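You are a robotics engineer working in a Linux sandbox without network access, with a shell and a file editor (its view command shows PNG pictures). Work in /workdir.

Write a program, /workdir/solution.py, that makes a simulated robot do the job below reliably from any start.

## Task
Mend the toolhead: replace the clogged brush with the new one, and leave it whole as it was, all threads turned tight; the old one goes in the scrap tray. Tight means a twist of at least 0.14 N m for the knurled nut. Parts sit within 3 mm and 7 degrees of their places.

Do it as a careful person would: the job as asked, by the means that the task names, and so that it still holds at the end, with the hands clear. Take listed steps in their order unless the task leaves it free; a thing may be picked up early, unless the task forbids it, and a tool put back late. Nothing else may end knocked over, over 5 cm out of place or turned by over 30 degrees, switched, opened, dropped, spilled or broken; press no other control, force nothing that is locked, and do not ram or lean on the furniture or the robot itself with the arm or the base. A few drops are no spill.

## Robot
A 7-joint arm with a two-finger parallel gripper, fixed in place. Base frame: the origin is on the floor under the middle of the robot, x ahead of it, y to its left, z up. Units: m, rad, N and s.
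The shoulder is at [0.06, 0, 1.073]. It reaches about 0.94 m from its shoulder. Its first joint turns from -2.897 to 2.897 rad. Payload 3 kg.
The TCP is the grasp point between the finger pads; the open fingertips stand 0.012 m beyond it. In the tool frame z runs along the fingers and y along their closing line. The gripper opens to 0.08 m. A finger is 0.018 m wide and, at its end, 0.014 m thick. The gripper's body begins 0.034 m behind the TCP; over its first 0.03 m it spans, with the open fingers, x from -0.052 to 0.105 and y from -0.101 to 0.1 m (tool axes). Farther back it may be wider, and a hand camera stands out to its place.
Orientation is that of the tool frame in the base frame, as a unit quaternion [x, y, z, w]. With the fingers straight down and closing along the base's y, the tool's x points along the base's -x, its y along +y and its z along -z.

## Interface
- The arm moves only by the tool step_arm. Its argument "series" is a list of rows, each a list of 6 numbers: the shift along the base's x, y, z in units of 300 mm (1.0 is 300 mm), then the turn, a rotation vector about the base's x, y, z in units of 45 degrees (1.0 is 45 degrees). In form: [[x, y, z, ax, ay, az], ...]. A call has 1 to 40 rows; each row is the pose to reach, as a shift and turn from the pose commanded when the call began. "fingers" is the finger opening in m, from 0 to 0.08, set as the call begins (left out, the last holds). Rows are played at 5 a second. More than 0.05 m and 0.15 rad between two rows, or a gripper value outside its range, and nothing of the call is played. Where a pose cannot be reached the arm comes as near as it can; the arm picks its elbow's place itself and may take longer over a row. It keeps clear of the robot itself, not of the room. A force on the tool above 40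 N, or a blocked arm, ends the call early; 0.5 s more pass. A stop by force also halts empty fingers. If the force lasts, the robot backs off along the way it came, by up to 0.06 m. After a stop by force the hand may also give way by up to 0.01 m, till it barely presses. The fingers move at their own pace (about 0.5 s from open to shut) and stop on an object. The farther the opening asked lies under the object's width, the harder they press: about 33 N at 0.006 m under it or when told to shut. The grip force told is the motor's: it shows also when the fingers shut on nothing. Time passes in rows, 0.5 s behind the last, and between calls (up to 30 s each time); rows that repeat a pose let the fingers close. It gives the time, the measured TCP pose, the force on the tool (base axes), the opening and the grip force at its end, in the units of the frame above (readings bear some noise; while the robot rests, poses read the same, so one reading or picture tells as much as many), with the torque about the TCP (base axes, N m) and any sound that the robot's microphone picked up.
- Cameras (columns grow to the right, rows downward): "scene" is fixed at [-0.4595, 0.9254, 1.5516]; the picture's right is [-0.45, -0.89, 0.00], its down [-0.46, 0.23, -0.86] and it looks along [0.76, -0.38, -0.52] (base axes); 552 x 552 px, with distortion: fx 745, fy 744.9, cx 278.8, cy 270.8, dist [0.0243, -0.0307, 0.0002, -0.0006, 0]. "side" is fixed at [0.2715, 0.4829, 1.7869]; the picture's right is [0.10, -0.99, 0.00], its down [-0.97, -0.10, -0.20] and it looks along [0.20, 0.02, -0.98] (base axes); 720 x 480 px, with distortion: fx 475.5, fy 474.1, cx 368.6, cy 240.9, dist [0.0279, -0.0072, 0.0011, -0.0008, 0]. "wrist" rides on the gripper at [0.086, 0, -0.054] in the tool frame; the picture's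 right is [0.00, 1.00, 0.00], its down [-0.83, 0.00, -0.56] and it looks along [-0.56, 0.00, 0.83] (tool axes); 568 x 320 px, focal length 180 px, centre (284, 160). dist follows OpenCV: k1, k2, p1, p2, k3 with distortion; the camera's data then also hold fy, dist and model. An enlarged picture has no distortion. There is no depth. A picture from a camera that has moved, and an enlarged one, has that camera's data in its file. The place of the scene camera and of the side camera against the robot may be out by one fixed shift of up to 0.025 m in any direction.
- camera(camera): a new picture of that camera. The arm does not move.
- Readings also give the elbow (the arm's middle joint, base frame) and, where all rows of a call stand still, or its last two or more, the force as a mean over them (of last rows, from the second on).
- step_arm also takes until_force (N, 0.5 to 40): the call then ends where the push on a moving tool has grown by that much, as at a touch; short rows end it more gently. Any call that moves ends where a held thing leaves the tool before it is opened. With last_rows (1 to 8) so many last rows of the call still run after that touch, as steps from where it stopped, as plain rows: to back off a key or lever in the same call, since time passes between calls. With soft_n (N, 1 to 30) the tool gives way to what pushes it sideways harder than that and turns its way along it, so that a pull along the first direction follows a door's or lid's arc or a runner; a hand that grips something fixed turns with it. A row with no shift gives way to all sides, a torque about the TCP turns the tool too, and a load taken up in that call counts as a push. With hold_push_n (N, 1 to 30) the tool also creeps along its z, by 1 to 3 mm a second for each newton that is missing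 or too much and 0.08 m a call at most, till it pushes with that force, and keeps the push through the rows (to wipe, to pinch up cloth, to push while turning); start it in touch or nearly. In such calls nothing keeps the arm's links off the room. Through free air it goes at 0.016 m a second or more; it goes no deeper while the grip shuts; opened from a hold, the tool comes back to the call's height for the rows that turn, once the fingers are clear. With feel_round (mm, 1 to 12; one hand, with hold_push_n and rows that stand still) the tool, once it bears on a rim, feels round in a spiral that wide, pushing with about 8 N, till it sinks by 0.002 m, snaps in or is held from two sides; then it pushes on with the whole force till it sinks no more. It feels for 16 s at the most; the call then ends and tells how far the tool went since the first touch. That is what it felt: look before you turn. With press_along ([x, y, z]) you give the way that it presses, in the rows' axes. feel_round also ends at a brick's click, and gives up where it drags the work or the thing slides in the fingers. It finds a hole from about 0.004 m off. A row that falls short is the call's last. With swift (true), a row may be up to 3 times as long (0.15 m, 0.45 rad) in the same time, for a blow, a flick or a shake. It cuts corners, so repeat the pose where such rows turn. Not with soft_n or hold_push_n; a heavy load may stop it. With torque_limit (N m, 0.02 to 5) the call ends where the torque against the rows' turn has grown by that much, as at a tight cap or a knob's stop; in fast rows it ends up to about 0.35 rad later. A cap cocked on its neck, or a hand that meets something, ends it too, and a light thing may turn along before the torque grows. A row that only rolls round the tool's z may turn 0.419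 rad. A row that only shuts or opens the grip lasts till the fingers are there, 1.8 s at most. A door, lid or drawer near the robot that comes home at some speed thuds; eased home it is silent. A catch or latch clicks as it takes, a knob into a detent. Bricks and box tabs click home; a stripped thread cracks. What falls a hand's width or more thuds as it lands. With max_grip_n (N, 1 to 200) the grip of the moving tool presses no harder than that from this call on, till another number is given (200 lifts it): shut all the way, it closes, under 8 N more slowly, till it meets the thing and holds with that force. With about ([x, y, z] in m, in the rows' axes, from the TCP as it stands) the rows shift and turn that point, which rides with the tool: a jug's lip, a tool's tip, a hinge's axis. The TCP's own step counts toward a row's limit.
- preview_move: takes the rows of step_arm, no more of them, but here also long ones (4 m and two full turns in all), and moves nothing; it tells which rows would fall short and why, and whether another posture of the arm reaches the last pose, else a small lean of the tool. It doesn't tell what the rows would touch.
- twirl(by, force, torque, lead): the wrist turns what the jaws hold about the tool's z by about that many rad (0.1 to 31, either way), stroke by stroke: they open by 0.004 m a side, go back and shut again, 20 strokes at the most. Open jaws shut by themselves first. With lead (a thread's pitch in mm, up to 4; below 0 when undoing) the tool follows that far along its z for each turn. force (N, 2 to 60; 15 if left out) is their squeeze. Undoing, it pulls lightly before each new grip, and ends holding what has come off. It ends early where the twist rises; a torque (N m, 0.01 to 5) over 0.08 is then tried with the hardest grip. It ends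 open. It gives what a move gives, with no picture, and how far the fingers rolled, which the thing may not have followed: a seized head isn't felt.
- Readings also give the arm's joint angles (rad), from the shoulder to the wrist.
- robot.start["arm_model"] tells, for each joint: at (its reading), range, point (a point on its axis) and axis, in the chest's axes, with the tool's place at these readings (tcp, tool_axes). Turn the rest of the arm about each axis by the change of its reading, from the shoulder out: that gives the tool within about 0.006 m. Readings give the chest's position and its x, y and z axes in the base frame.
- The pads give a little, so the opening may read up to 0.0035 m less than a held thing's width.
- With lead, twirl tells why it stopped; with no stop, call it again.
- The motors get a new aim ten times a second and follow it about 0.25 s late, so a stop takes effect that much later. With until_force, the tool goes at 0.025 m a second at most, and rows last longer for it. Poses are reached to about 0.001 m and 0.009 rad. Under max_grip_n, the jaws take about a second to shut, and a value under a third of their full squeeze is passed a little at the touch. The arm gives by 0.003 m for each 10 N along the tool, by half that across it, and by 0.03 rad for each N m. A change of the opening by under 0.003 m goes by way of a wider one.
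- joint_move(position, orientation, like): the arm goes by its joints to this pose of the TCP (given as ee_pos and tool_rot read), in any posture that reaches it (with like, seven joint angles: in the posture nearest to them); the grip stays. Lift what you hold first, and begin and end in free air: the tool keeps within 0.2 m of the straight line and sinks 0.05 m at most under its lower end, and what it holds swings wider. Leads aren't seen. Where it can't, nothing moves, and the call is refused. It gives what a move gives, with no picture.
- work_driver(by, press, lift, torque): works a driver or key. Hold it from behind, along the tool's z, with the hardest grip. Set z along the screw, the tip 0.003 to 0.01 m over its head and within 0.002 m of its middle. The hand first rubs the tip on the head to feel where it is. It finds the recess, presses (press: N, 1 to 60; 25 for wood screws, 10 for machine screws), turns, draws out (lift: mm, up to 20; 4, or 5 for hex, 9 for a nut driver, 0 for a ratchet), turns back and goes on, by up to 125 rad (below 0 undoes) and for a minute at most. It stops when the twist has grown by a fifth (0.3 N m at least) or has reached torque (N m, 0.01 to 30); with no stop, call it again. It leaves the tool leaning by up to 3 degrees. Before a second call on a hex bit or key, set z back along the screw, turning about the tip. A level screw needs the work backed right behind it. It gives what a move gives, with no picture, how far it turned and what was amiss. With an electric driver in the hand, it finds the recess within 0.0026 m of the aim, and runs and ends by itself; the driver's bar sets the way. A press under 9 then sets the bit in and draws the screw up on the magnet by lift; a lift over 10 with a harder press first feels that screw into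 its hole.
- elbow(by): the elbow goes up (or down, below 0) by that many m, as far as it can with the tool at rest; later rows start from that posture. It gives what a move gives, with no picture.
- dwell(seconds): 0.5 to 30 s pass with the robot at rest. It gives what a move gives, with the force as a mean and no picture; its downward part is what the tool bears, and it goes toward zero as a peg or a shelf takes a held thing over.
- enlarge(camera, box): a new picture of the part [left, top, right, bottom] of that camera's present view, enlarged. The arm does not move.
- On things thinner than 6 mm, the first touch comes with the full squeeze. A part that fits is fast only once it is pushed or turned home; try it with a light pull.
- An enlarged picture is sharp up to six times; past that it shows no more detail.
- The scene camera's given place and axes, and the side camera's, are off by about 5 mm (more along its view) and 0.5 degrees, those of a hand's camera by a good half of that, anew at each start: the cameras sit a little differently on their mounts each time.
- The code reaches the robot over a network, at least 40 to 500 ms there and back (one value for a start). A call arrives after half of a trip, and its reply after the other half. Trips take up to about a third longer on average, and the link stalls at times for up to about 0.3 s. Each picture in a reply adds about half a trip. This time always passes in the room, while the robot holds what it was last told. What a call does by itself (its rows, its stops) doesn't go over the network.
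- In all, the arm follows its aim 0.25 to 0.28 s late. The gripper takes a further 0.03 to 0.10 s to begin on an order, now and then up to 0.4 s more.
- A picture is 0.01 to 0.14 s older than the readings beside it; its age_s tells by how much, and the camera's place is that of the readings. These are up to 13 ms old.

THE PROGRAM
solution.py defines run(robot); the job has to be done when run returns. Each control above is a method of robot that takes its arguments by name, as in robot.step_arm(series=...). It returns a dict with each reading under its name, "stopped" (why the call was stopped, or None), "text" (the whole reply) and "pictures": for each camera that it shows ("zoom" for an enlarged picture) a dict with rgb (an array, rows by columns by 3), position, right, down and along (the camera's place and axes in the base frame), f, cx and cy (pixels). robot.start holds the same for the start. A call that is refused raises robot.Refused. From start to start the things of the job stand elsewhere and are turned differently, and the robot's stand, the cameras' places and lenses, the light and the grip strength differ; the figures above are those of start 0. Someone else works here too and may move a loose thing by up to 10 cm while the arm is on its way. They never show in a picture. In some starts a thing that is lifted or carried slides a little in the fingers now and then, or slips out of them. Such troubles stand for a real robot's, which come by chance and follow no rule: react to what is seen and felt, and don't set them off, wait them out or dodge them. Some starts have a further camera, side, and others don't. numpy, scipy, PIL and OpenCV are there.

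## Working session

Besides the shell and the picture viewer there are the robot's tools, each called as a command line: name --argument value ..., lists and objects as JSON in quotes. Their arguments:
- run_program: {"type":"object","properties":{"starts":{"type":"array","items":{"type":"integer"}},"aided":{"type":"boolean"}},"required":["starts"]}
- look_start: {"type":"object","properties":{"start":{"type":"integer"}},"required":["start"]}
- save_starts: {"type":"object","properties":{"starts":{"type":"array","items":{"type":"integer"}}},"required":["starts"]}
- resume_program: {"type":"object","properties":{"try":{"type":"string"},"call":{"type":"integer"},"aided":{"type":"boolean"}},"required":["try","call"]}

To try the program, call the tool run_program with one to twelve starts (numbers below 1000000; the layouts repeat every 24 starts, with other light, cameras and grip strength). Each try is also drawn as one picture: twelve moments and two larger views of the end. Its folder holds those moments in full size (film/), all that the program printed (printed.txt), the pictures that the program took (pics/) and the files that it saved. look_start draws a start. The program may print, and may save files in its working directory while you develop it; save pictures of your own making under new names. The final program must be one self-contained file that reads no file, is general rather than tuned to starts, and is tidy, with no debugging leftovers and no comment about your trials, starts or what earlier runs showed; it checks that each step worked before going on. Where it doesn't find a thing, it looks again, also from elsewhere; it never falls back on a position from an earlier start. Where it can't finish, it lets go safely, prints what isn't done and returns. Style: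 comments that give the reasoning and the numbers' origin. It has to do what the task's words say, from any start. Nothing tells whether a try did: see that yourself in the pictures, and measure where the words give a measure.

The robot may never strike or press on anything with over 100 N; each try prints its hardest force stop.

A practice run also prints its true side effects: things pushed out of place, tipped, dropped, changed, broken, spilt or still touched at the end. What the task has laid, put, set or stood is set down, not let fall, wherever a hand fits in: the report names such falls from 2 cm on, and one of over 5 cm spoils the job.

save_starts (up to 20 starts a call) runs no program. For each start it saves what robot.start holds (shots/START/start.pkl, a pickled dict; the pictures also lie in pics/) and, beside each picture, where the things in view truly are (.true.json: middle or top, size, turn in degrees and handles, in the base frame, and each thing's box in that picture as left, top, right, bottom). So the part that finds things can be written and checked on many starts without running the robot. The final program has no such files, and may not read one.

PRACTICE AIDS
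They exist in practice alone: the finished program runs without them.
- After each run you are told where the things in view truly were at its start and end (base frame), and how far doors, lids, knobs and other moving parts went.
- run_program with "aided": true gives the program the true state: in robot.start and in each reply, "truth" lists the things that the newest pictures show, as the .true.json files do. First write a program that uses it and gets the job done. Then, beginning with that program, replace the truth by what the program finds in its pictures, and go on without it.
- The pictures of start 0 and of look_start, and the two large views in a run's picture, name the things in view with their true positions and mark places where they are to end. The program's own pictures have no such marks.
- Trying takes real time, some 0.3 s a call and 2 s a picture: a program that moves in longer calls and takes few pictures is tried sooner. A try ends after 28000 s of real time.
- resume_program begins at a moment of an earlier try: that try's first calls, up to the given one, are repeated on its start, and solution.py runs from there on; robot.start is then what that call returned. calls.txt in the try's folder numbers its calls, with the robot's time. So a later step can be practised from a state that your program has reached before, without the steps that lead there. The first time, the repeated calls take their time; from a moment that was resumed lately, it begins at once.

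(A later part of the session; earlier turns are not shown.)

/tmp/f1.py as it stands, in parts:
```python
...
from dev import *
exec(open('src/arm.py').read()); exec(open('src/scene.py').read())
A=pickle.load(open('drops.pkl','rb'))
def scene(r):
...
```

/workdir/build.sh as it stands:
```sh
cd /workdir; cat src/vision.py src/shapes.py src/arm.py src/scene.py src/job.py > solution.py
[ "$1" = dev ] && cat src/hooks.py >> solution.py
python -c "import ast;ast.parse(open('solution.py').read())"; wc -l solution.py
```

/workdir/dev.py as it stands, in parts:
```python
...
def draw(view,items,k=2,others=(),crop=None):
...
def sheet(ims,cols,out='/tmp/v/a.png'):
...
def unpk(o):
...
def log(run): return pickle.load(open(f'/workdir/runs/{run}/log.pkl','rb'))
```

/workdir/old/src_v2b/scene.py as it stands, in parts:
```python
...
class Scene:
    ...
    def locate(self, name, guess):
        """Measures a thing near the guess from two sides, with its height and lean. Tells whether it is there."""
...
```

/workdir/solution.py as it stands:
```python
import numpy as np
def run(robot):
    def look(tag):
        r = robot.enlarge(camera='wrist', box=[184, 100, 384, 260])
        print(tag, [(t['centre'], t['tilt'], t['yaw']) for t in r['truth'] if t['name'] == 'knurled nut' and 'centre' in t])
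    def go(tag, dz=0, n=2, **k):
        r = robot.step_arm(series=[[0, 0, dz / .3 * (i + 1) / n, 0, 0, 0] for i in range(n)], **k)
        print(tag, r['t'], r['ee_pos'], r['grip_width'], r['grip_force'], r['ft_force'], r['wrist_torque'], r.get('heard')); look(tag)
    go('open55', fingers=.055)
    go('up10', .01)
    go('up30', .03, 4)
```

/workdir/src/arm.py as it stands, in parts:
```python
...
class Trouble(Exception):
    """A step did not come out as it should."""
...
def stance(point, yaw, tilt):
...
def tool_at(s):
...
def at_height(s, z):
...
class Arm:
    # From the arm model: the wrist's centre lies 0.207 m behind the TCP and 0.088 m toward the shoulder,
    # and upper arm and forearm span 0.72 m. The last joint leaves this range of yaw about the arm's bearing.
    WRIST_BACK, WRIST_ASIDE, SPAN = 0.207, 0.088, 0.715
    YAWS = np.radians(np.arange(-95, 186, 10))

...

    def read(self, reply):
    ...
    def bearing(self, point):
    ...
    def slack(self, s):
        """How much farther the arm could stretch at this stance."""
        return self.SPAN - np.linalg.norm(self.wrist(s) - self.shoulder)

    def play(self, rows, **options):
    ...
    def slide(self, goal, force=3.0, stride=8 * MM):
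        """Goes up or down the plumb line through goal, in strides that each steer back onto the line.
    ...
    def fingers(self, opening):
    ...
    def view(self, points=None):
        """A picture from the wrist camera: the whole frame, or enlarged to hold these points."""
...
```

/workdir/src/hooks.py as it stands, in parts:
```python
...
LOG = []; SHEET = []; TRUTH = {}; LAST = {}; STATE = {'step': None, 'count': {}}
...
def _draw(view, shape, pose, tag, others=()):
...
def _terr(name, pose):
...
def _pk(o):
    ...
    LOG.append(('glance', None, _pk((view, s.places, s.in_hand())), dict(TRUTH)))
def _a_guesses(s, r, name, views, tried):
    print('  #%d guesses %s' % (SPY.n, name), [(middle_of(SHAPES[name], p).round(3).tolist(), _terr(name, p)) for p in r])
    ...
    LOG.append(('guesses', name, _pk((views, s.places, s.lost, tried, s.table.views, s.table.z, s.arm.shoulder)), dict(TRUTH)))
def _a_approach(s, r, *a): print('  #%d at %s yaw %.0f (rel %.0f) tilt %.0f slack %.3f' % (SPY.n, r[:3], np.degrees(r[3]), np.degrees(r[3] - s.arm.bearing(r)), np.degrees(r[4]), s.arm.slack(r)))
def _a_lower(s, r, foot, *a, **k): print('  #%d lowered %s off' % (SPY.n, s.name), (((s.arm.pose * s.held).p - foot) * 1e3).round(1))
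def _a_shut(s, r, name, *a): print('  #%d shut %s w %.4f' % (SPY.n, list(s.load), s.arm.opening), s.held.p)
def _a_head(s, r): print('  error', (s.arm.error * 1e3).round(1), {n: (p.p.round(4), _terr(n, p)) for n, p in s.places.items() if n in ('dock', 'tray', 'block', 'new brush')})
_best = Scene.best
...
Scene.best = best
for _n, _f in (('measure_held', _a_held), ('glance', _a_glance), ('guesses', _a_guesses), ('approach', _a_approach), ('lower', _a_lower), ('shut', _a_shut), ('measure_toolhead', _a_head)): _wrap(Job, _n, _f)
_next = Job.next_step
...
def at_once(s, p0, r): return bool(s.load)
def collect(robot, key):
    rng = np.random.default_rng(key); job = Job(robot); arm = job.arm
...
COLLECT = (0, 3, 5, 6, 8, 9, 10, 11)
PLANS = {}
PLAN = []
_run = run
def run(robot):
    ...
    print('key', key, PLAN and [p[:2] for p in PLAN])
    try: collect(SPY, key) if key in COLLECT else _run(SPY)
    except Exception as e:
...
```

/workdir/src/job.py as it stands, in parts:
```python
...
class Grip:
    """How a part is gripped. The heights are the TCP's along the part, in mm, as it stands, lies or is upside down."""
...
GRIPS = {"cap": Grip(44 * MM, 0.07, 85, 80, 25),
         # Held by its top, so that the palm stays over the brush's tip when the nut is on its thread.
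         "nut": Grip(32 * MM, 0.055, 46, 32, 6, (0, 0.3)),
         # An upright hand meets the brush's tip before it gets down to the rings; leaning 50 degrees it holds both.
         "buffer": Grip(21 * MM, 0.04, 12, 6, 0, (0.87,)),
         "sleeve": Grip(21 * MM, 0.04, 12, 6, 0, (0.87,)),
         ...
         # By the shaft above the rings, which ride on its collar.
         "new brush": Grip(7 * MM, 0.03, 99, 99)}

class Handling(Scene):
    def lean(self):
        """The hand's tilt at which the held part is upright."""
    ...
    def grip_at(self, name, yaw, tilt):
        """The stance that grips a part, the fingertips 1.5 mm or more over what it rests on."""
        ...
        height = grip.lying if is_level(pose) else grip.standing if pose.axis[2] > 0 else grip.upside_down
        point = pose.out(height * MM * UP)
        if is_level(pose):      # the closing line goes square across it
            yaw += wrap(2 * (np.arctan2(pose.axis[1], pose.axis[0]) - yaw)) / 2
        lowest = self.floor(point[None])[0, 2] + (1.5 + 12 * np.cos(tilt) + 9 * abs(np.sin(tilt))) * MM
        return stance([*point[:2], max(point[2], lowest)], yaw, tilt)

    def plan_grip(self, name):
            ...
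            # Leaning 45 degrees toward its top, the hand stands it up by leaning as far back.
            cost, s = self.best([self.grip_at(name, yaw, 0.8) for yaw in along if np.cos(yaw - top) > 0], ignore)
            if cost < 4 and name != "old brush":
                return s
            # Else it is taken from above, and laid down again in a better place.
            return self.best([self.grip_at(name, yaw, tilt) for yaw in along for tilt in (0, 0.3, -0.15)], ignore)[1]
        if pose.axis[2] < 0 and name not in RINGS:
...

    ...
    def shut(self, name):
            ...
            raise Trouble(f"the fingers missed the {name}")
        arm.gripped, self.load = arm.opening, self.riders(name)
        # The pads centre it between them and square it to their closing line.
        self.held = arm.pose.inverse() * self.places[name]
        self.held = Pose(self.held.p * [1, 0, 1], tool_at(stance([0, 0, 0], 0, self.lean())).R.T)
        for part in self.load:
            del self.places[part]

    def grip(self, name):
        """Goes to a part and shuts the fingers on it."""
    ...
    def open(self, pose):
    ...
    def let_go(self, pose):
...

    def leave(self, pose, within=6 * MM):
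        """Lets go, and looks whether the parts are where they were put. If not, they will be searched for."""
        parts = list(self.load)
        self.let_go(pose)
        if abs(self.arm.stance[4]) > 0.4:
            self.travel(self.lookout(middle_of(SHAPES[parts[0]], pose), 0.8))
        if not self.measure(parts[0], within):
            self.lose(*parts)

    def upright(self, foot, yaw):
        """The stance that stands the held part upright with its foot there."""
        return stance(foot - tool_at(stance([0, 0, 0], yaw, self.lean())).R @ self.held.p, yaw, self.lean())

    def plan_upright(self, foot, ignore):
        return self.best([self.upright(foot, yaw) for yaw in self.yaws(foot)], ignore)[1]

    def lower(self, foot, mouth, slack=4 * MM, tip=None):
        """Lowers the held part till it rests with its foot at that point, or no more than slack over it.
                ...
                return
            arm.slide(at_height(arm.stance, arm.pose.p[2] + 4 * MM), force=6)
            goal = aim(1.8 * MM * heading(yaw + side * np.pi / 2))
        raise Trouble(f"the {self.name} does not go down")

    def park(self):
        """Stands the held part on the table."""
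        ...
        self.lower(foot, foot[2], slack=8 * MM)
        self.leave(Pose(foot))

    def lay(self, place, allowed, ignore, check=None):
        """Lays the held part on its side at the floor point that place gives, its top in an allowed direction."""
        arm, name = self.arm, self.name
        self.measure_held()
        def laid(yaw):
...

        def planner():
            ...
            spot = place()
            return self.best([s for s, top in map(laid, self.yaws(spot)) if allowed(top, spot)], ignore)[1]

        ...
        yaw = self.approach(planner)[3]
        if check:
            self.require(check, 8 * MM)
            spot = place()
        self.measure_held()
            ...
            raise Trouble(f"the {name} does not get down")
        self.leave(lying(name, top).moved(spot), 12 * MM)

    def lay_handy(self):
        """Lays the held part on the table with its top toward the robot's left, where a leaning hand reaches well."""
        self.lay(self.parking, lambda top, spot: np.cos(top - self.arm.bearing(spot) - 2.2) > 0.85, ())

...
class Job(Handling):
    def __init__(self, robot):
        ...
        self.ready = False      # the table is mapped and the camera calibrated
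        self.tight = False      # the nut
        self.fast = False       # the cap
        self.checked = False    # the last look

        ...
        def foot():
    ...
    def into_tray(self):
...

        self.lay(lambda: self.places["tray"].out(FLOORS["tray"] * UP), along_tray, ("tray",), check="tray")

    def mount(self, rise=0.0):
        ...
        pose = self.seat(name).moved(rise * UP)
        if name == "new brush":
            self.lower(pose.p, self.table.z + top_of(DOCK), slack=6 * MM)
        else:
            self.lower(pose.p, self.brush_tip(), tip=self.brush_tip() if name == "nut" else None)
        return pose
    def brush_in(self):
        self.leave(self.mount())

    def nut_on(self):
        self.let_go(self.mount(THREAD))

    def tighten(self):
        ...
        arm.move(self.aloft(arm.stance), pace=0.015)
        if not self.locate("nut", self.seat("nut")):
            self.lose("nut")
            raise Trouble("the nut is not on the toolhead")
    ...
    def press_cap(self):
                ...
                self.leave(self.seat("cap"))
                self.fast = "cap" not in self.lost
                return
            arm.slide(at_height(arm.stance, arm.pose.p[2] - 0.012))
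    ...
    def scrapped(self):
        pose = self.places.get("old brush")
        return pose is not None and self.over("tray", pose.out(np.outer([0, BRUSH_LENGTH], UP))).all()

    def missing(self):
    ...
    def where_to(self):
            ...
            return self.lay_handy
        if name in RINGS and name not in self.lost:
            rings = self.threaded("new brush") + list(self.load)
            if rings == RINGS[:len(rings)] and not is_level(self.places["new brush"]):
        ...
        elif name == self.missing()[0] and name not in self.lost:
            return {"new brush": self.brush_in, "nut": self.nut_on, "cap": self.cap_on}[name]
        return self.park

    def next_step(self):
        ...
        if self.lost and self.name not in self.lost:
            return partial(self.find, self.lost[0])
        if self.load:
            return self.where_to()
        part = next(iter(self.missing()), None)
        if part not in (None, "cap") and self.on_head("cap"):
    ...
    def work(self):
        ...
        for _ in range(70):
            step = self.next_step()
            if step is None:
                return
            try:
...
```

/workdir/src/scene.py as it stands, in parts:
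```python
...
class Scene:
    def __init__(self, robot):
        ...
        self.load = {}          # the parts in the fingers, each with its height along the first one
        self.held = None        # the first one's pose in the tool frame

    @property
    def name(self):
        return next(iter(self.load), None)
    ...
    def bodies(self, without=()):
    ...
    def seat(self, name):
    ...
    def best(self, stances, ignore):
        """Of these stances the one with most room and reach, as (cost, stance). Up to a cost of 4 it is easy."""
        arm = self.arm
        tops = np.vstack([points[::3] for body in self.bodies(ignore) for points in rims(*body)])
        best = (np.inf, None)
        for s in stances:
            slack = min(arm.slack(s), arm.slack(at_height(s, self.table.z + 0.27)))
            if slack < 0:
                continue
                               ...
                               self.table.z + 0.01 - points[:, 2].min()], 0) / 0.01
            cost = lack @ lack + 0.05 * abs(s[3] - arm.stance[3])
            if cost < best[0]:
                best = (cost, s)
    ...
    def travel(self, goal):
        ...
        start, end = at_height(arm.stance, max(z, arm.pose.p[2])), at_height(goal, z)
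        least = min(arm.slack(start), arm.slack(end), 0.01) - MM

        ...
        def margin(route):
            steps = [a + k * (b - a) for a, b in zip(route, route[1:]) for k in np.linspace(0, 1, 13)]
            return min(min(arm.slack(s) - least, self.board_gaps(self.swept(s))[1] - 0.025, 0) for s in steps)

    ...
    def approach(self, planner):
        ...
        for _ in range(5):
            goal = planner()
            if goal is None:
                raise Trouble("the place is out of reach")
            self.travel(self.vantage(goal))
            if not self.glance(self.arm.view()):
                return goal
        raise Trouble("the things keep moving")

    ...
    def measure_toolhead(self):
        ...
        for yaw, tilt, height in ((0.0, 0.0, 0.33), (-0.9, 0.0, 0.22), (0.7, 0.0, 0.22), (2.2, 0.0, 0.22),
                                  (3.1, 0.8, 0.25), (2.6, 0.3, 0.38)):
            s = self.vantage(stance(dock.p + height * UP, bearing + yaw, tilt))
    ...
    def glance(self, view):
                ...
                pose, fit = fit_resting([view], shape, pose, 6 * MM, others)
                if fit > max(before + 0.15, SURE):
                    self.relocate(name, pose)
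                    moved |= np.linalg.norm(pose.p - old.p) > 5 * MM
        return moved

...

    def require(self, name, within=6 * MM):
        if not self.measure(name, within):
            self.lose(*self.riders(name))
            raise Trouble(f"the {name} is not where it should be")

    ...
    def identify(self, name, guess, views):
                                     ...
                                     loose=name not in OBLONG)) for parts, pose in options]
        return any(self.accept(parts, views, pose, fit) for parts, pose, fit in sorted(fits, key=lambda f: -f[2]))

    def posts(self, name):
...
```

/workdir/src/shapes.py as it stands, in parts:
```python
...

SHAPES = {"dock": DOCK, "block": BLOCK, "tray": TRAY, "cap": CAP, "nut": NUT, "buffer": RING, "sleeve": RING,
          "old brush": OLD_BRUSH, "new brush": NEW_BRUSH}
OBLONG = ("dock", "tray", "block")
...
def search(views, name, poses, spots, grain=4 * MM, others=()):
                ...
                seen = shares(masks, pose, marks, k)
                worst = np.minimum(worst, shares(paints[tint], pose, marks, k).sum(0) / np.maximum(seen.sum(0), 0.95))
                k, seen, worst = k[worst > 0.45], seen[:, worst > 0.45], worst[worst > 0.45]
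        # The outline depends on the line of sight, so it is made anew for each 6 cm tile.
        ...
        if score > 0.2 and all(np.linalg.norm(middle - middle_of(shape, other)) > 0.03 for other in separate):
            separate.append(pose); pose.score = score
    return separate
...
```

View /tmp/v/a.png

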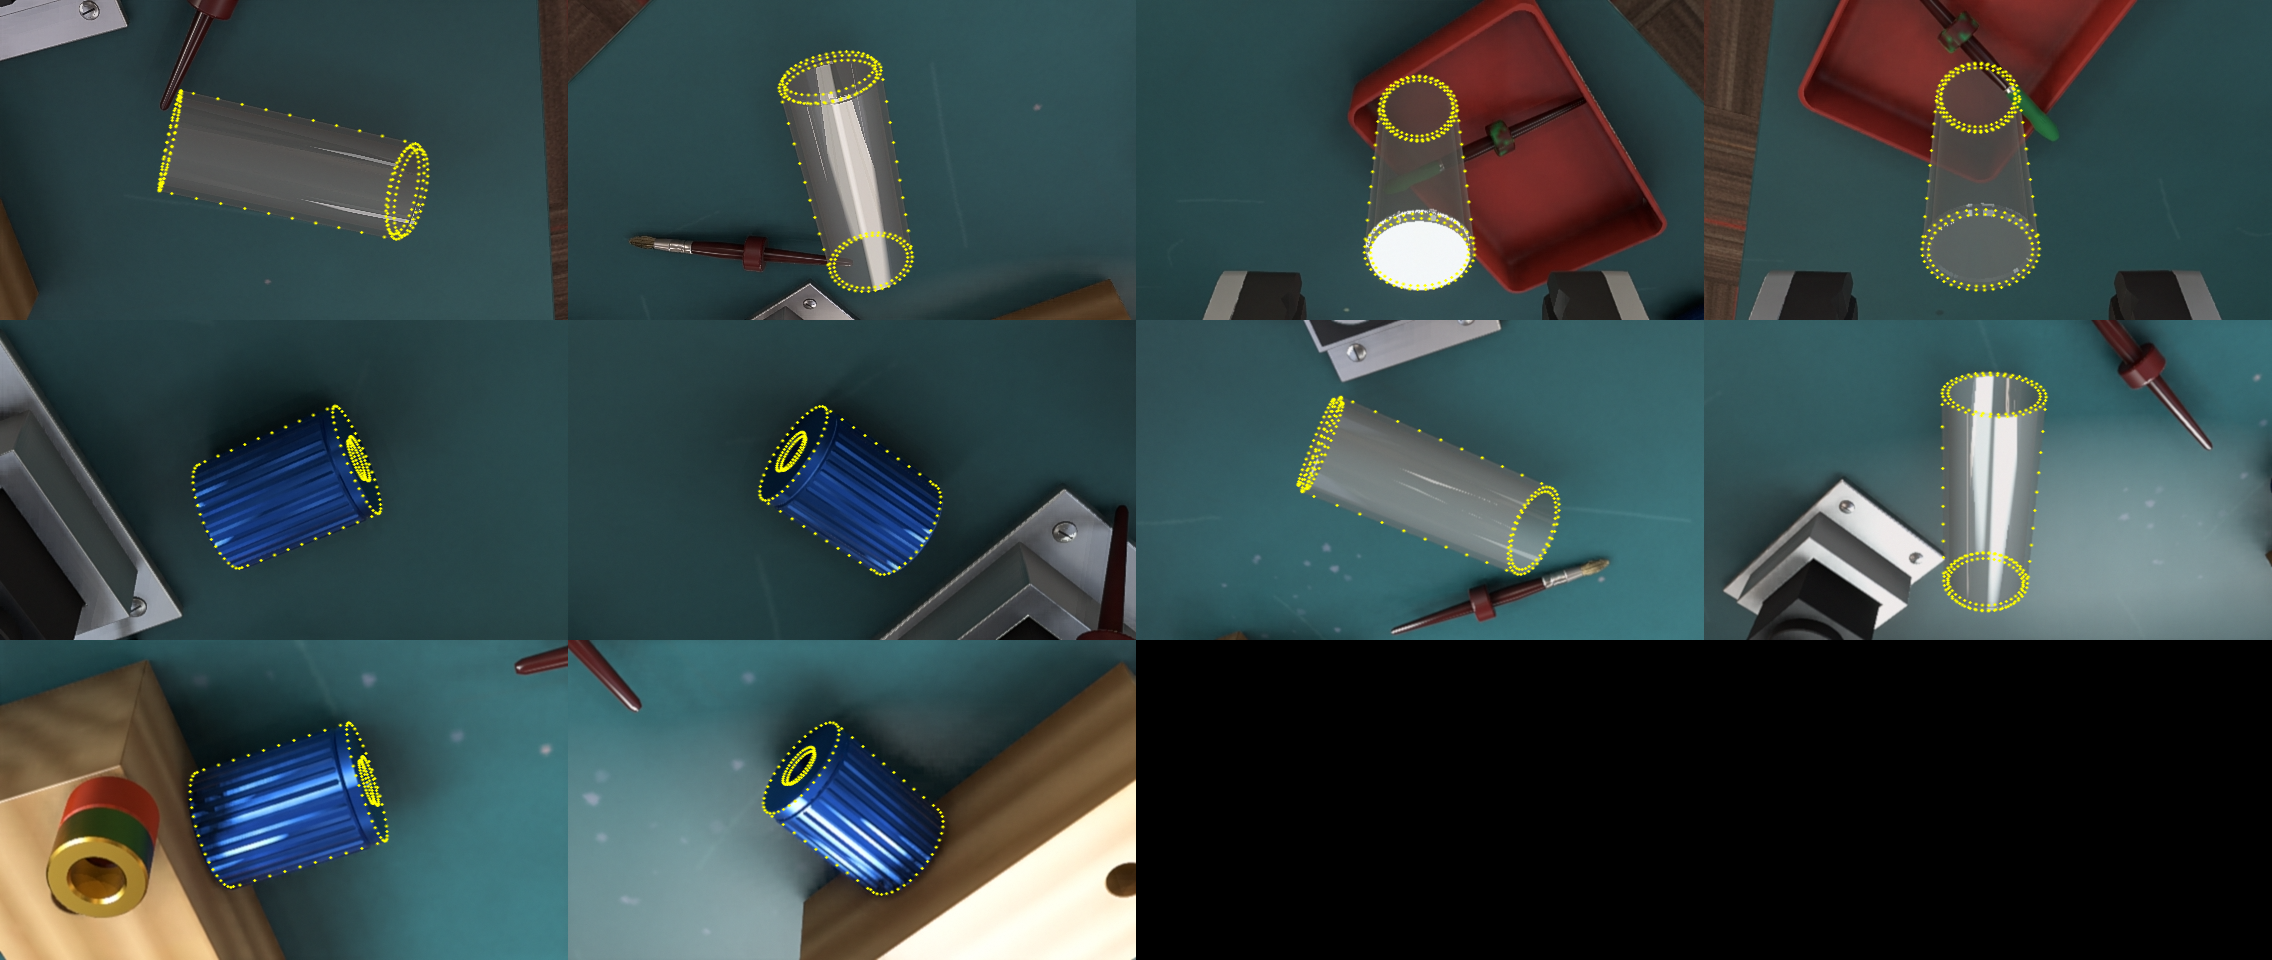

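```bash
cd /workdir && cp /tmp/f1.py f1.py && python - <<'E'
def sub(p, *pairs):
    s=open(p).read()
    for a,b in pairs:
        assert s.count(a)==1,(p,a,s.count(a))
        s=s.replace(a,b)
    open(p,'w').write(s)

sub('src/shapes.py',
('''SHAPES = {"dock": DOCK, "block": BLOCK, "tray": TRAY, "cap": CAP, "nut": NUT, "buffer": RING, "sleeve": RING,
          "old brush": OLD_BRUSH, "new brush": NEW_BRUSH}''',
'''# In the order in which lost things are searched for: what may carry or hide another comes first.
SHAPES = {"dock": DOCK, "block": BLOCK, "tray": TRAY, "cap": CAP, "nut": NUT, "old brush": OLD_BRUSH,
          "new brush": NEW_BRUSH, "sleeve": RING, "buffer": RING}'''),
("separate.append(pose); pose.score = score","separate.append(pose)"))

sub('src/arm.py',
('''    # and upper arm and forearm span 0.72 m. The last joint leaves this range of yaw about the arm's bearing.
    WRIST_BACK, WRIST_ASIDE, SPAN = 0.207, 0.088, 0.715
''','''    # and upper arm and forearm span 0.72 m. The last joint leaves this range of yaw about the arm's bearing.
    WRIST_BACK, WRIST_ASIDE, UPPER_ARM, FOREARM = 0.207, 0.088, 0.327, 0.393
'''),
('''        return self.SPAN - np.linalg.norm(self.wrist(s) - self.shoulder)
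''','''        return self.UPPER_ARM + self.FOREARM - 5 * MM - np.linalg.norm(self.wrist(s) - self.shoulder)

    def ease(self, s):
        """The slack, or less where the wrist nears its stop: it bends back by 0.58 rad, and more if it can roll aside."""
        wrist, along = self.wrist(s), tool_at(s).axis
        out, span = heading(self.bearing(wrist)), np.linalg.norm(wrist - self.shoulder)
        cosine = (span ** 2 + self.FOREARM ** 2 - self.UPPER_ARM ** 2) / (2 * span * self.FOREARM)
        # The forearm's axis dips 0.21 rad more than the line from the elbow to the wrist.
        dip = np.arccos(np.clip(cosine, -1, 1)) - np.arcsin((wrist - self.shoulder)[2] / span) + 0.21
        bend = np.arctan2(-along[2], along @ out) - dip
        return min(self.slack(s), self.WRIST_BACK * (bend + 0.58 + 0.4 * abs(along @ np.cross(UP, out))))
'''))

sub('src/scene.py',
('''        self.held = None        # the first one's pose in the tool frame
''','''        self.held = None        # the first one's pose in the tool frame
        self.goal = None        # the stance that the present step works from
        self.shunned = []       # the stances from which a step has failed
'''),
('''            slack = min(arm.slack(s), arm.slack(at_height(s, self.table.z + 0.27)))
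''','''            high = at_height(s, self.table.z + 0.27)
            slack = min(arm.ease(s), arm.ease(high), arm.ease(self.vantage(high)))
'''),
('''            cost = lack @ lack + 0.05 * abs(s[3] - arm.stance[3])
''','''            failures = sum((np.abs(s - other) < [0.03, 0.03, 0.03, 0.6, 0.2]).all() for other in self.shunned)
            cost = lack @ lack + 0.05 * abs(s[3] - arm.stance[3]) + 3 * failures
'''),
("least = min(arm.slack(start), arm.slack(end), 0.01) - MM","least = min(arm.ease(start), arm.ease(end), 0.01) - MM"),
("return min(min(arm.slack(s) - least,","return min(min(arm.ease(s) - least,"),
('''            goal = planner()
            if goal is None:
                raise Trouble("the place is out of reach")
            self.travel(self.vantage(goal))
            if not self.glance(self.arm.view()):
                return goal
''','''            self.goal = planner()
            if self.goal is None:
                raise Trouble("the place is out of reach")
            self.travel(self.vantage(self.goal))
            if not self.glance(self.arm.view()):
                return self.goal
'''),
("(3.1, 0.8, 0.25), (2.6, 0.3, 0.38)):","(2.6, 0.8, 0.25), (3.1, 0.3, 0.38)):"),
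('''        return any(self.accept(parts, views, pose, fit) for parts, pose, fit in sorted(fits, key=lambda f: -f[2]))
''','''        # The clear cap looks nearly the same upside down, but is far likelier to stand as it was carried.
        fits.sort(key=lambda fit: -fit[2] - 0.05 * fit[1].axis[2])
        return any(self.accept(parts, views, pose, fit) for parts, pose, fit in fits)
'''))

sub('src/job.py',
('''         "new brush": Grip(7 * MM, 0.03, 99, 99)}''','''         "new brush": Grip(7 * MM, 0.03, 99, 75)}'''),
('''        point = pose.out(height * MM * UP)
        if is_level(pose):      # the closing line goes square across it
            yaw += wrap(2 * (np.arctan2(pose.axis[1], pose.axis[0]) - yaw)) / 2
''','''        if is_level(pose):      # the closing line goes square across it, clear of the rings that it carries
            yaw += wrap(2 * (np.arctan2(pose.axis[1], pose.axis[0]) - yaw)) / 2
            height += 12 * (len(self.riders(name)) - 1)
        point = pose.out(height * MM * UP)
'''),
('''            cost, s = self.best([self.grip_at(name, yaw, 0.8) for yaw in along if np.cos(yaw - top) > 0], ignore)
''','''            cost, s = self.best([self.grip_at(name, yaw, 0.8) for yaw in along
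                                 if np.cos(yaw - top) > 0 or name in RINGS], ignore)
'''),
("for tilt in (0, 0.3, -0.15)], ignore)[1]","for tilt in (0, 0.3, -0.3, 0.5)], ignore)[1]"),
('''        self.held = arm.pose.inverse() * self.places[name]
''','''        self.held = arm.pose.inverse() * self.places[name]
        if name in RINGS and self.held.axis[2] > 0:      # a ring is the same either way up
            self.held = flipped(RING, self.held)
'''),
('''    def leave(self, pose, within=6 * MM):
        """Lets go, and looks whether the parts are where they were put. If not, they will be searched for."""
        parts = list(self.load)
        self.let_go(pose)
        if abs(self.arm.stance[4]) > 0.4:
            self.travel(self.lookout(middle_of(SHAPES[parts[0]], pose), 0.8))
        if not self.measure(parts[0], within):
            self.lose(*parts)
''','''    def leave(self, pose, within=6 * MM):
        """Lets go, and looks whether the parts are where they were put. If not, they will be searched for."""
        arm, name, load = self.arm, self.name, self.load
        self.let_go(pose)
        if abs(arm.stance[4]) > 0.4:
            self.travel(self.lookout(middle_of(SHAPES[name], pose), 0.8))
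        if self.measure(name, within):
            return
        # A light part can cling to a finger and come up with it. Then the fingers shut on it again.
        arm.fingers(0.0)
        if arm.opening > GRIPS[name].width / 2:
            self.hold(load)
            raise Trouble(f"the {name} clung to a finger")
        arm.fingers(GRIPS[name].opening)
        self.lose(*load)
        raise Trouble(f"the {name} is not where it was put")
'''),
('''        arm.gripped, self.load = arm.opening, self.riders(name)
''',''),
('''        for part in self.load:
            del self.places[part]

    def grip(''','''        self.hold(self.riders(name))

    def hold(self, parts):
        """Notes that these parts are in the fingers."""
        self.arm.gripped, self.load = self.arm.opening, parts
        for part in parts:
            del self.places[part]

    def grip('''),
('''                return
            arm.slide(at_height(arm.stance, arm.pose.p[2] + 4 * MM), force=6)
''','''                return
            if self.name == "cap" and abs(foot[2] + rest - self.brush_tip()) < 5 * MM:
                self.held = flipped(CAP, self.held)
                raise Trouble("the cap stops on the brush's tip, so its closed end is down")
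            arm.slide(at_height(arm.stance, arm.pose.p[2] + 4 * MM), force=6)
'''),
("        self.leave(Pose(foot))\n\n    def lay(self, place, allowed, ignore, check=None):\n        \"\"\"Lays the held part on its side at the floor point that place gives, its top in an allowed direction.\"\"\"\n",
 "        self.leave(Pose(foot), 14 * MM)\n\n    def lay(self, place, allowed, into=()):\n        \"\"\"Lays the held part on its side at the floor point that place gives, its top in an allowed direction.\n\n        into names the thing that it is laid in, if any.\n        \"\"\"\n"),
("if allowed(top, spot)], ignore)[1]","if allowed(top, spot)], into)[1]"),
('''        if check:
            self.require(check, 8 * MM)
''','''        for thing in into:
            self.require(thing, 8 * MM)
'''),
("np.cos(top - self.arm.bearing(spot) - 2.2) > 0.85, ())","np.cos(top - self.arm.bearing(spot) - 2.2) > 0.85)"),
('''along_tray, ("tray",), check="tray")
''','''along_tray, ("tray",))
'''),
('''        self.leave(lying(name, top).moved(spot), 12 * MM)
''','''        self.laid.add(name)
        self.leave(lying(name, top).moved(spot), 12 * MM)
''') if False else ("import_dummy","import_dummy") if False else ('''        arm = self.arm
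        if self.load and isinstance(trouble, Slipped):
''','''        arm = self.arm
        if self.goal is not None and not isinstance(trouble, Slipped):
            self.shunned.append(self.goal)
        if self.load and isinstance(trouble, Slipped):
'''),
('''        self.tight = False      # the nut
''','''        self.laid = False       # the old brush was set down in the tray, and did not just fall in
        self.tight = False      # the nut
'''),
('''        self.lay(lambda: self.places["tray"].out(FLOORS["tray"] * UP), along_tray, ("tray",))
''','''        try:
            self.lay(lambda: self.places["tray"].out(FLOORS["tray"] * UP), along_tray, ("tray",))
        finally:
            self.laid = not self.load
'''),
('''        self.let_go(self.mount(THREAD))
''','''        self.leave(self.mount(THREAD))
'''),
('''        if not self.locate("nut", self.seat("nut")):
''','''        if not self.identify("nut", self.seat("nut"), self.two_views("nut", self.seat("nut"))):
'''),
('''        self.mount()
        self.press_cap()
''','''        pose = self.mount()
        # Held aslant it would swing under the push, so it is then gripped anew.
        if abs(self.lean()) > 0.6:
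            self.leave(pose)
        self.press_cap()
'''),
('''                self.fast = "cap" not in self.lost
''','''                self.fast = True
'''),
('''        return pose is not None and self.over("tray", pose.out(np.outer([0, BRUSH_LENGTH], UP))).all()
''','''        return self.laid and pose is not None and self.over("tray", pose.out(np.outer([0, BRUSH_LENGTH], UP))).all()
'''),
('''        if name in RINGS and name not in self.lost:
''','''        if name == "new brush":
            return self.brush_in
        if name in RINGS and name not in self.lost:
'''),
('''            return {"new brush": self.brush_in, "nut": self.nut_on, "cap": self.cap_on}[name]
''','''            return self.nut_on if name == "nut" else self.cap_on
'''),
('''            return partial(self.find, self.lost[0])
''','''            return partial(self.find, next(name for name in SHAPES if name in self.lost))
'''),
('''            step = self.next_step()
            if step is None:
''','''            step, self.goal = self.next_step(), None
            if step is None:
'''),
('''            if self.load:
                self.park() if abs(self.lean()) < 1.05 else self.lay_handy()
''','''            if self.load:
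                (self.park if abs(self.lean()) < 1.05 else self.lay_handy)()
'''))
E
sed -n '/def shut/,/def grip(/p' src/job.py
```

```text
    def shut(self, name):
        """Shuts the fingers on a part, and checks its width; the pads give by up to 3.5 mm."""
        arm = self.arm
        arm.fingers(0.0)
        if not -4 * MM < arm.opening - GRIPS[name].width < 3 * MM:
            self.lose(name)
            raise Trouble(f"the fingers missed the {name}")
        # The pads centre it between them and square it to their closing line.
        self.held = arm.pose.inverse() * self.places[name]
        if name in RINGS and self.held.axis[2] > 0:      # a ring is the same either way up
            self.held = flipped(RING, self.held)
        self.held = Pose(self.held.p * [1, 0, 1], tool_at(stance([0, 0, 0], 0, self.lean())).R.T)
        self.hold(self.riders(name))

    def hold(self, parts):
        """Notes that these parts are in the fingers."""
        self.arm.gripped, self.load = self.arm.opening, parts
        for part in parts:
            del self.places[part]

    def grip(self, name):
```

```bash
cd /workdir && python - <<'E'
exec(open('/dev/stdin').read()) if False else None
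def sub(p, *pairs):
    s=open(p).read()
    for a,b in pairs:
        assert s.count(a)==1,(p,a,s.count(a))
        s=s.replace(a,b)
    open(p,'w').write(s)
sub('src/job.py',("height += 12 * (len(self.riders(name)) - 1)","height += 12 * len(self.threaded(name))"))
s=open('src/hooks.py').read()
a=s.index("def _a_guesses"); b=s.index("def _a_approach")
s=s[:a]+'''def _a_floor(s, r, name, views, around, radius, grain):
    print('  #%d on_floor %s r=%.3f' % (SPY.n, name, radius), [(middle_of(SHAPES[name], p).round(3).tolist(), _terr(name, p)) for p in r[:4]])
    for v in views[-2:]: _draw(v, SHAPES[name], r[0] if r else None, 'floor ' + name)
    LOG.append(('floor', name, _pk((views, s.places, s.lost, around, radius, grain)), dict(TRUTH)))
def _a_posts(s, r, name, views):
    print('  #%d on_posts %s' % (SPY.n, name), [(middle_of(SHAPES[name], p).round(3).tolist(), _terr(name, p)) for p in r[:4]])
    LOG.append(('posts', name, _pk((views, s.places, s.lost)), dict(TRUTH)))
'''+s[b:]
s=s.replace("('guesses', _a_guesses)","('on_floor', _a_floor), ('on_posts', _a_posts)")
a=s.index("def collect("); b=s.index("PLANS = {}")
s=s[:a]+s[b:]
s=s.replace("collect(SPY, key) if key in COLLECT else _run(SPY)","_run(SPY)")
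s=s.replace("for n, p in s.places.items() if n in ('dock', 'tray', 'block', 'new brush')})","for n, p in s.places.items() if n in ('dock', 'tray', 'block', 'new brush')}); LOG.append(('table', None, _pk((s.table.views, s.table.z, s.arm.shoulder, s.places)), dict(TRUTH)))")
open('src/hooks.py','w').write(s)
E
cat > sub.py <<'E'
def sub(p, *pairs):
    s=open(p).read()
    for a,b in pairs:
        assert s.count(a)==1,(p,a,s.count(a))
        s=s.replace(a,b)
    open(p,'w').write(s)
E
bash build.sh dev; python -m pyflakes solution.py 2>&1 | head; cat > /tmp/g1.py <<'E'
import sys,time; sys.path.insert(0,'/workdir')
from dev import *
exec(open('src/arm.py').read()); exec(open('src/scene.py').read())
import glob,os
NAMES = {'cap':'storage cap','nut':'knurled nut','block':'brush block','tray':'scrap tray'}
A=pickle.load(open('drops.pkl','rb'))
class T: 
    z=.74; to_edge=None
    def at(s,l,p): return np.ones(len(p))
n=0;t0=time.time()
for d in sorted(glob.glob('runs/02[45]_start[1247]')):
    for kind,name,data,Tr in pickle.load(open(d+'/log.pkl','rb')):
        if kind!='glance': continue
        view,places,inh=unpk(data); s=Scene.__new__(Scene); s.places=dict(places); s.lost=[]; s.table=T(); s.in_hand=lambda:inh
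        e=lambda n,P: round(1e3*np.linalg.norm((P[n].p-Tr[NAMES[n]]['centre'])[:2]),1)
        s.glance(view); n+=1
        ch={k:(e(k,places),e(k,s.places)) for k in NAMES if k in places and k in s.places and places[k].axis[2]>.9 and places[k].p[2]<.745}
        ch={k:v for k,v in ch.items() if abs(v[0]-v[1])>1.5 or v[1]>5}
        if ch: print(d[5:],view.no,{k:tuple(map(float,v)) for k,v in ch.items()})
print(n,time.time()-t0)
E
timeout 560 python /tmp/g1.py
```

```text
1950 solution.py
python3.13: No module named pyflakes
024_start1 225 {'tray': (5.5, 5.5)}
024_start1 250 {'tray': (5.5, 2.1)}
024_start1 275 {'block': (1.5, 3.9), 'tray': (5.5, 5.5)}
024_start1 297 {'tray': (5.5, 13.5)}
024_start1 321 {'tray': (5.5, 5.5)}
024_start2 23 {'tray': (3.3, 0.2)}
024_start2 45 {'tray': (3.3, 1.4)}
024_start2 62 {'tray': (3.3, 1.7)}
024_start2 324 {'tray': (3.8, 0.1)}
024_start2 380 {'tray': (3.7, 0.9)}
024_start4 39 {'block': (20.4, 2.3)}
024_start4 40 {'block': (20.4, 2.2)}
024_start4 58 {'block': (20.4, 20.4), 'tray': (7.1, 7.1)}
024_start4 112 {'tray': (7.1, 7.1)}
024_start4 115 {'tray': (7.1, 7.1)}
024_start4 206 {'tray': (2.5, 0.9)}
024_start4 288 {'tray': (5.1, 5.1)}
024_start4 289 {'tray': (5.1, 5.1)}
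024_start7 259 {'tray': (3.5, 1.3)}
025_start1 39 {'block': (2.2, 8.9)}
025_start1 58 {'tray': (1.9, 0.3)}
025_start1 115 {'block': (2.2, 4.6)}
025_start1 269 {'block': (5.7, 5.7)}
025_start1 294 {'block': (5.7, 5.7)}
025_start1 296 {'block': (5.7, 5.7)}
025_start1 303 {'block': (5.7, 2.4)}
025_start1 324 {'block': (5.7, 5.7)}
025_start1 327 {'block': (5.7, 5.7)}
025_start1 335 {'block': (5.7, 5.7)}
025_start1 359 {'block': (5.7, 5.7)}
025_start1 383 {'block': (5.7, 5.7)}
025_start1 405 {'block': (5.7, 5.7)}
025_start1 429 {'block': (5.7, 5.7)}
025_start1 477 {'block': (5.7, 5.7)}
025_start2 275 {'tray': (32.7, 1.1)}
025_start4 63 {'tray': (1.7, 5.4)}
025_start7 22 {'tray': (10.3, 10.3)}
025_start7 23 {'tray': (10.3, 10.3)}
025_start7 43 {'tray': (10.3, 10.3)}
025_start7 192 {'cap': (0.1, 2.2)}
168 147.55989146232605
```

```bash
cd /workdir && cat > /tmp/g2.py <<'E'
exec(open('/tmp/g1.py').read().split("n=0;t0")[0])
ims=[]
for d,no,k in (('024_start1',297,'tray'),('025_start1',39,'block'),('025_start1',115,'block'),('025_start4',63,'tray'),('024_start4',58,'block'),('025_start7',22,'tray')):
    for kind,name,data,Tr in log(d):
        if kind!='glance' or data[0][5]!=no: continue
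        view,places,inh=unpk(data); s=Scene.__new__(Scene); s.places=dict(places); s.lost=[]; s.table=T(); s.in_hand=lambda:inh
        oth=inh+s.bodies([k]); s.glance(view)
        print(d,no,k,[(round(support([view],SHAPES[k],P[k],oth),2),round(outline(view,SHAPES[k],P[k],oth)[4].sum())) for P in (places,s.places)],view.scale(places[k].p))
        ims.append(draw(view,[(SHAPES[k],places[k]),(SHAPES[k],s.places[k])],1.5,oth))
sheet(ims,2)
E
python /tmp/g2.py
```

```text
024_start1 297 tray [(np.float64(0.03), 218), (np.float64(0.89), 230)] 877.4139850863598
025_start1 39 block [(np.float64(0.69), 146), (np.float64(0.89), 147)] 331.8129165530725
025_start1 115 block [(np.float64(0.69), 384), (np.float64(0.93), 382)] 527.1057722007428
025_start4 63 tray [(np.float64(0.56), 225), (np.float64(0.75), 226)] 461.1032367274512
024_start4 58 block [(np.float64(0.18), 207), (np.float64(0.18), 207)] 1024.3252277741472
025_start7 22 tray [(np.float64(0.73), 423), (np.float64(0.73), 423)] 765.4113187072246
```

View /tmp/v/a.png

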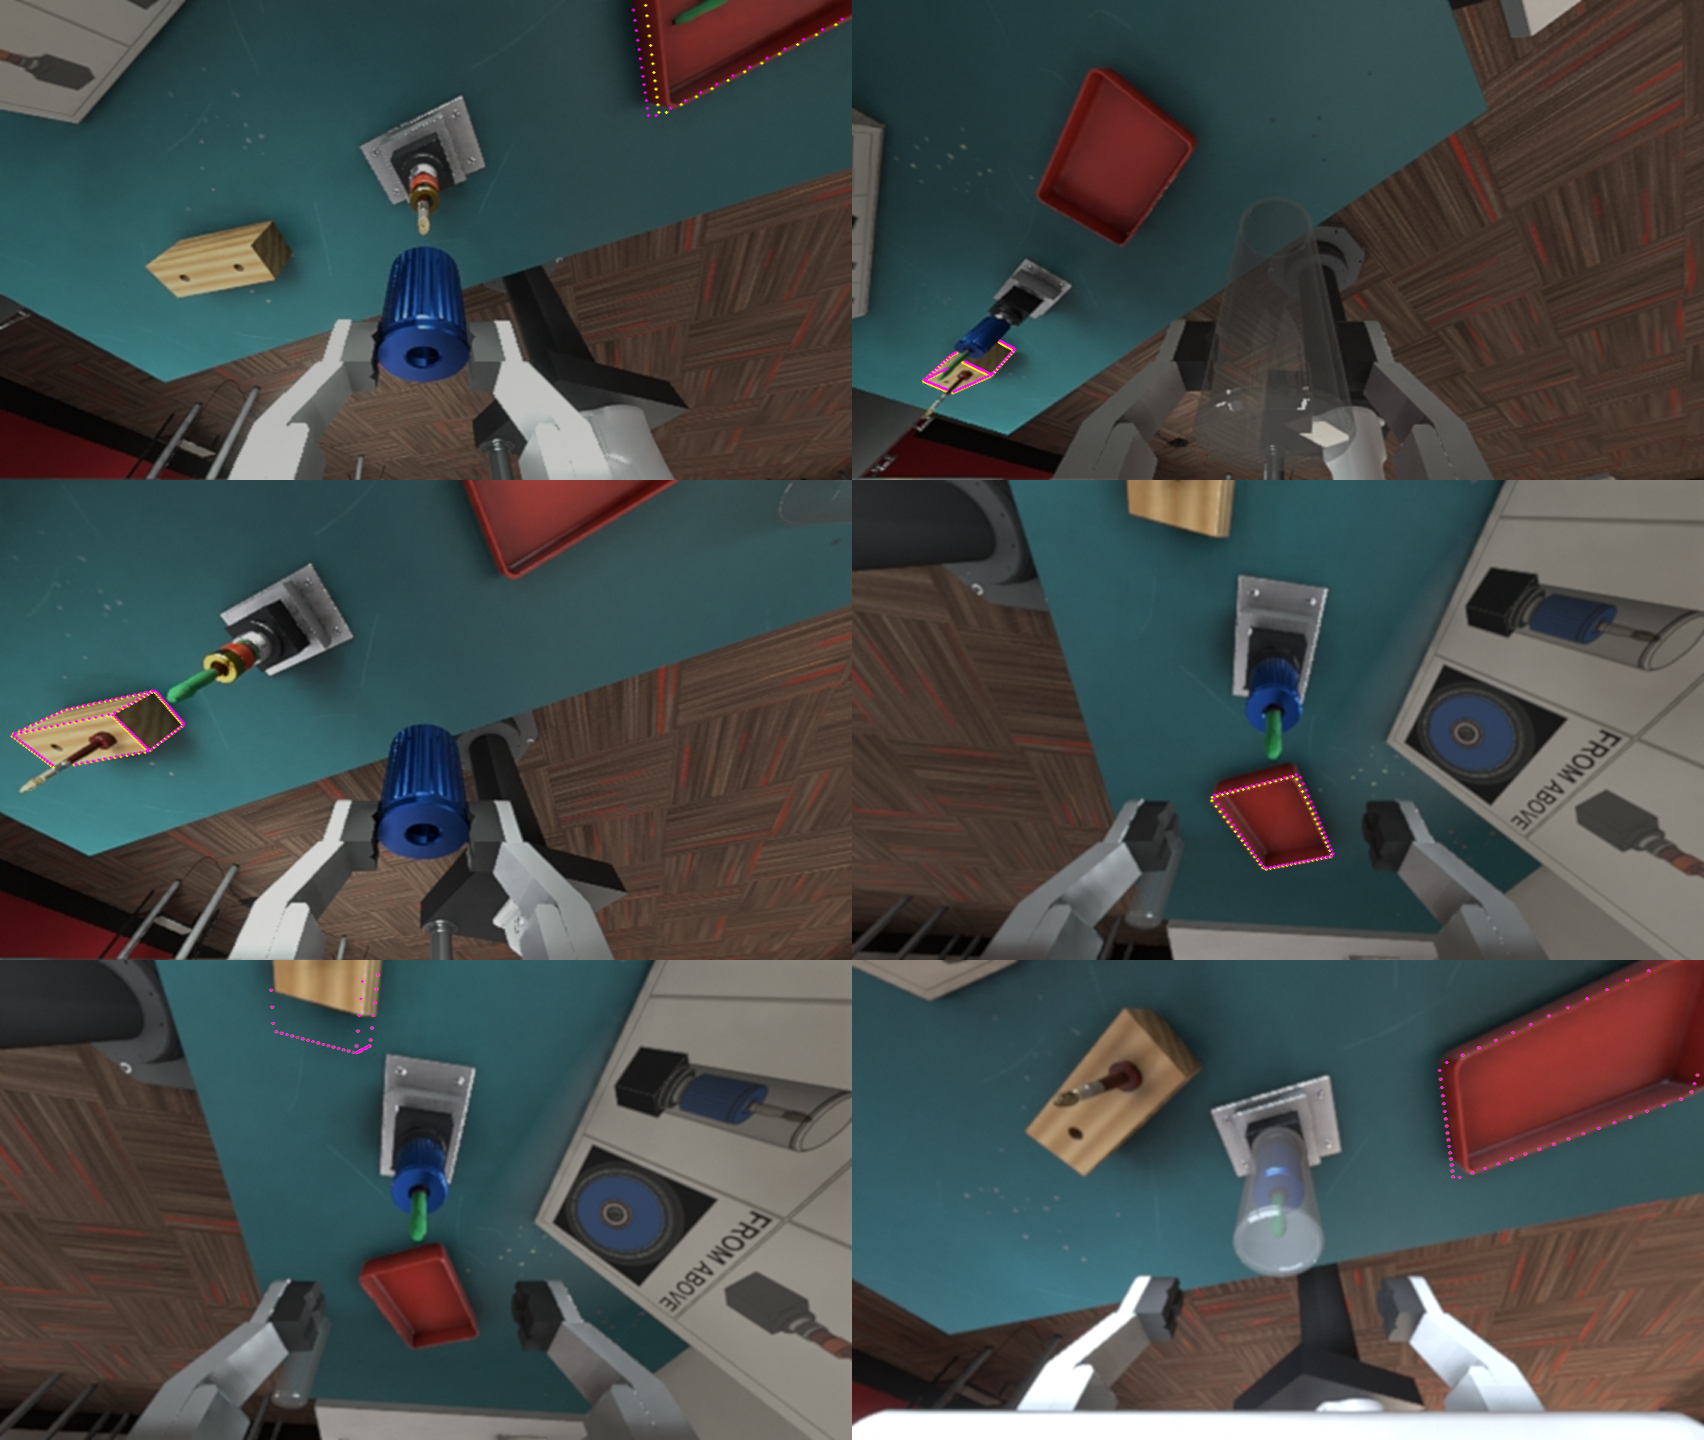

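```bash
cd /workdir && python - <<'E'
from sub import sub
sub('src/shapes.py',("np.maximum(seen.sum(0), 0.95))\n                k, seen","np.maximum(seen.sum(0), 1.3))\n                k, seen"))
sub('src/scene.py',
('''                if fit > max(before + 0.15, SURE):
                    self.relocate(name, pose)
                    moved |= np.linalg.norm(pose.p - old.p) > 5 * MM
''','''                # A shift of up to 4 pixels may be the camera's own error.
                shifted = np.linalg.norm(pose.p - old.p) * view.scale(pose.p) > 4
                if fit > max(before + 0.15, SURE) and (shifted or before < 0.3):
                    self.relocate(name, pose)
                    moved |= shifted
'''),
('''    def require(self, name, within=6 * MM):
        if not self.measure(name, within):
''','''    def require(self, name, within=6 * MM):
        """Measures a thing that has to be there. One that turns out to be farther off is measured once more."""
        if not (self.measure(name, within) or self.measure(name, 3 * within) and self.measure(name, within)):
'''))
E
timeout 560 python /tmp/g1.py | awk '{print}' | grep -v "(\([0-9.]*\), \1)}$" ; bash build.sh dev; python - <<'E'
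import ast,builtins,sys
src=open('/workdir/solution.py').read(); g={}
exec(compile(src,'s','exec'),g)
names={n.id for n in ast.walk(ast.parse(src)) if isinstance(n,ast.Name) and isinstance(n.ctx,ast.Load)}
stores={n.id for n in ast.walk(ast.parse(src)) if isinstance(n,ast.Name) and isinstance(n.ctx,ast.Store)}|{a.arg for n in ast.walk(ast.parse(src)) if isinstance(n,ast.arguments) for a in n.args+n.kwonlyargs+[x for x in (n.vararg,n.kwarg) if x]}|{n.name for n in ast.walk(ast.parse(src)) if isinstance(n,(ast.FunctionDef,ast.ExceptHandler))}
print(names-stores-set(g)-set(dir(builtins)))
E
```

```text
024_start2 23 {'tray': (3.3, 0.2)}
024_start4 39 {'block': (20.4, 2.3)}
168 125.40625643730164
1953 solution.py
set()
```

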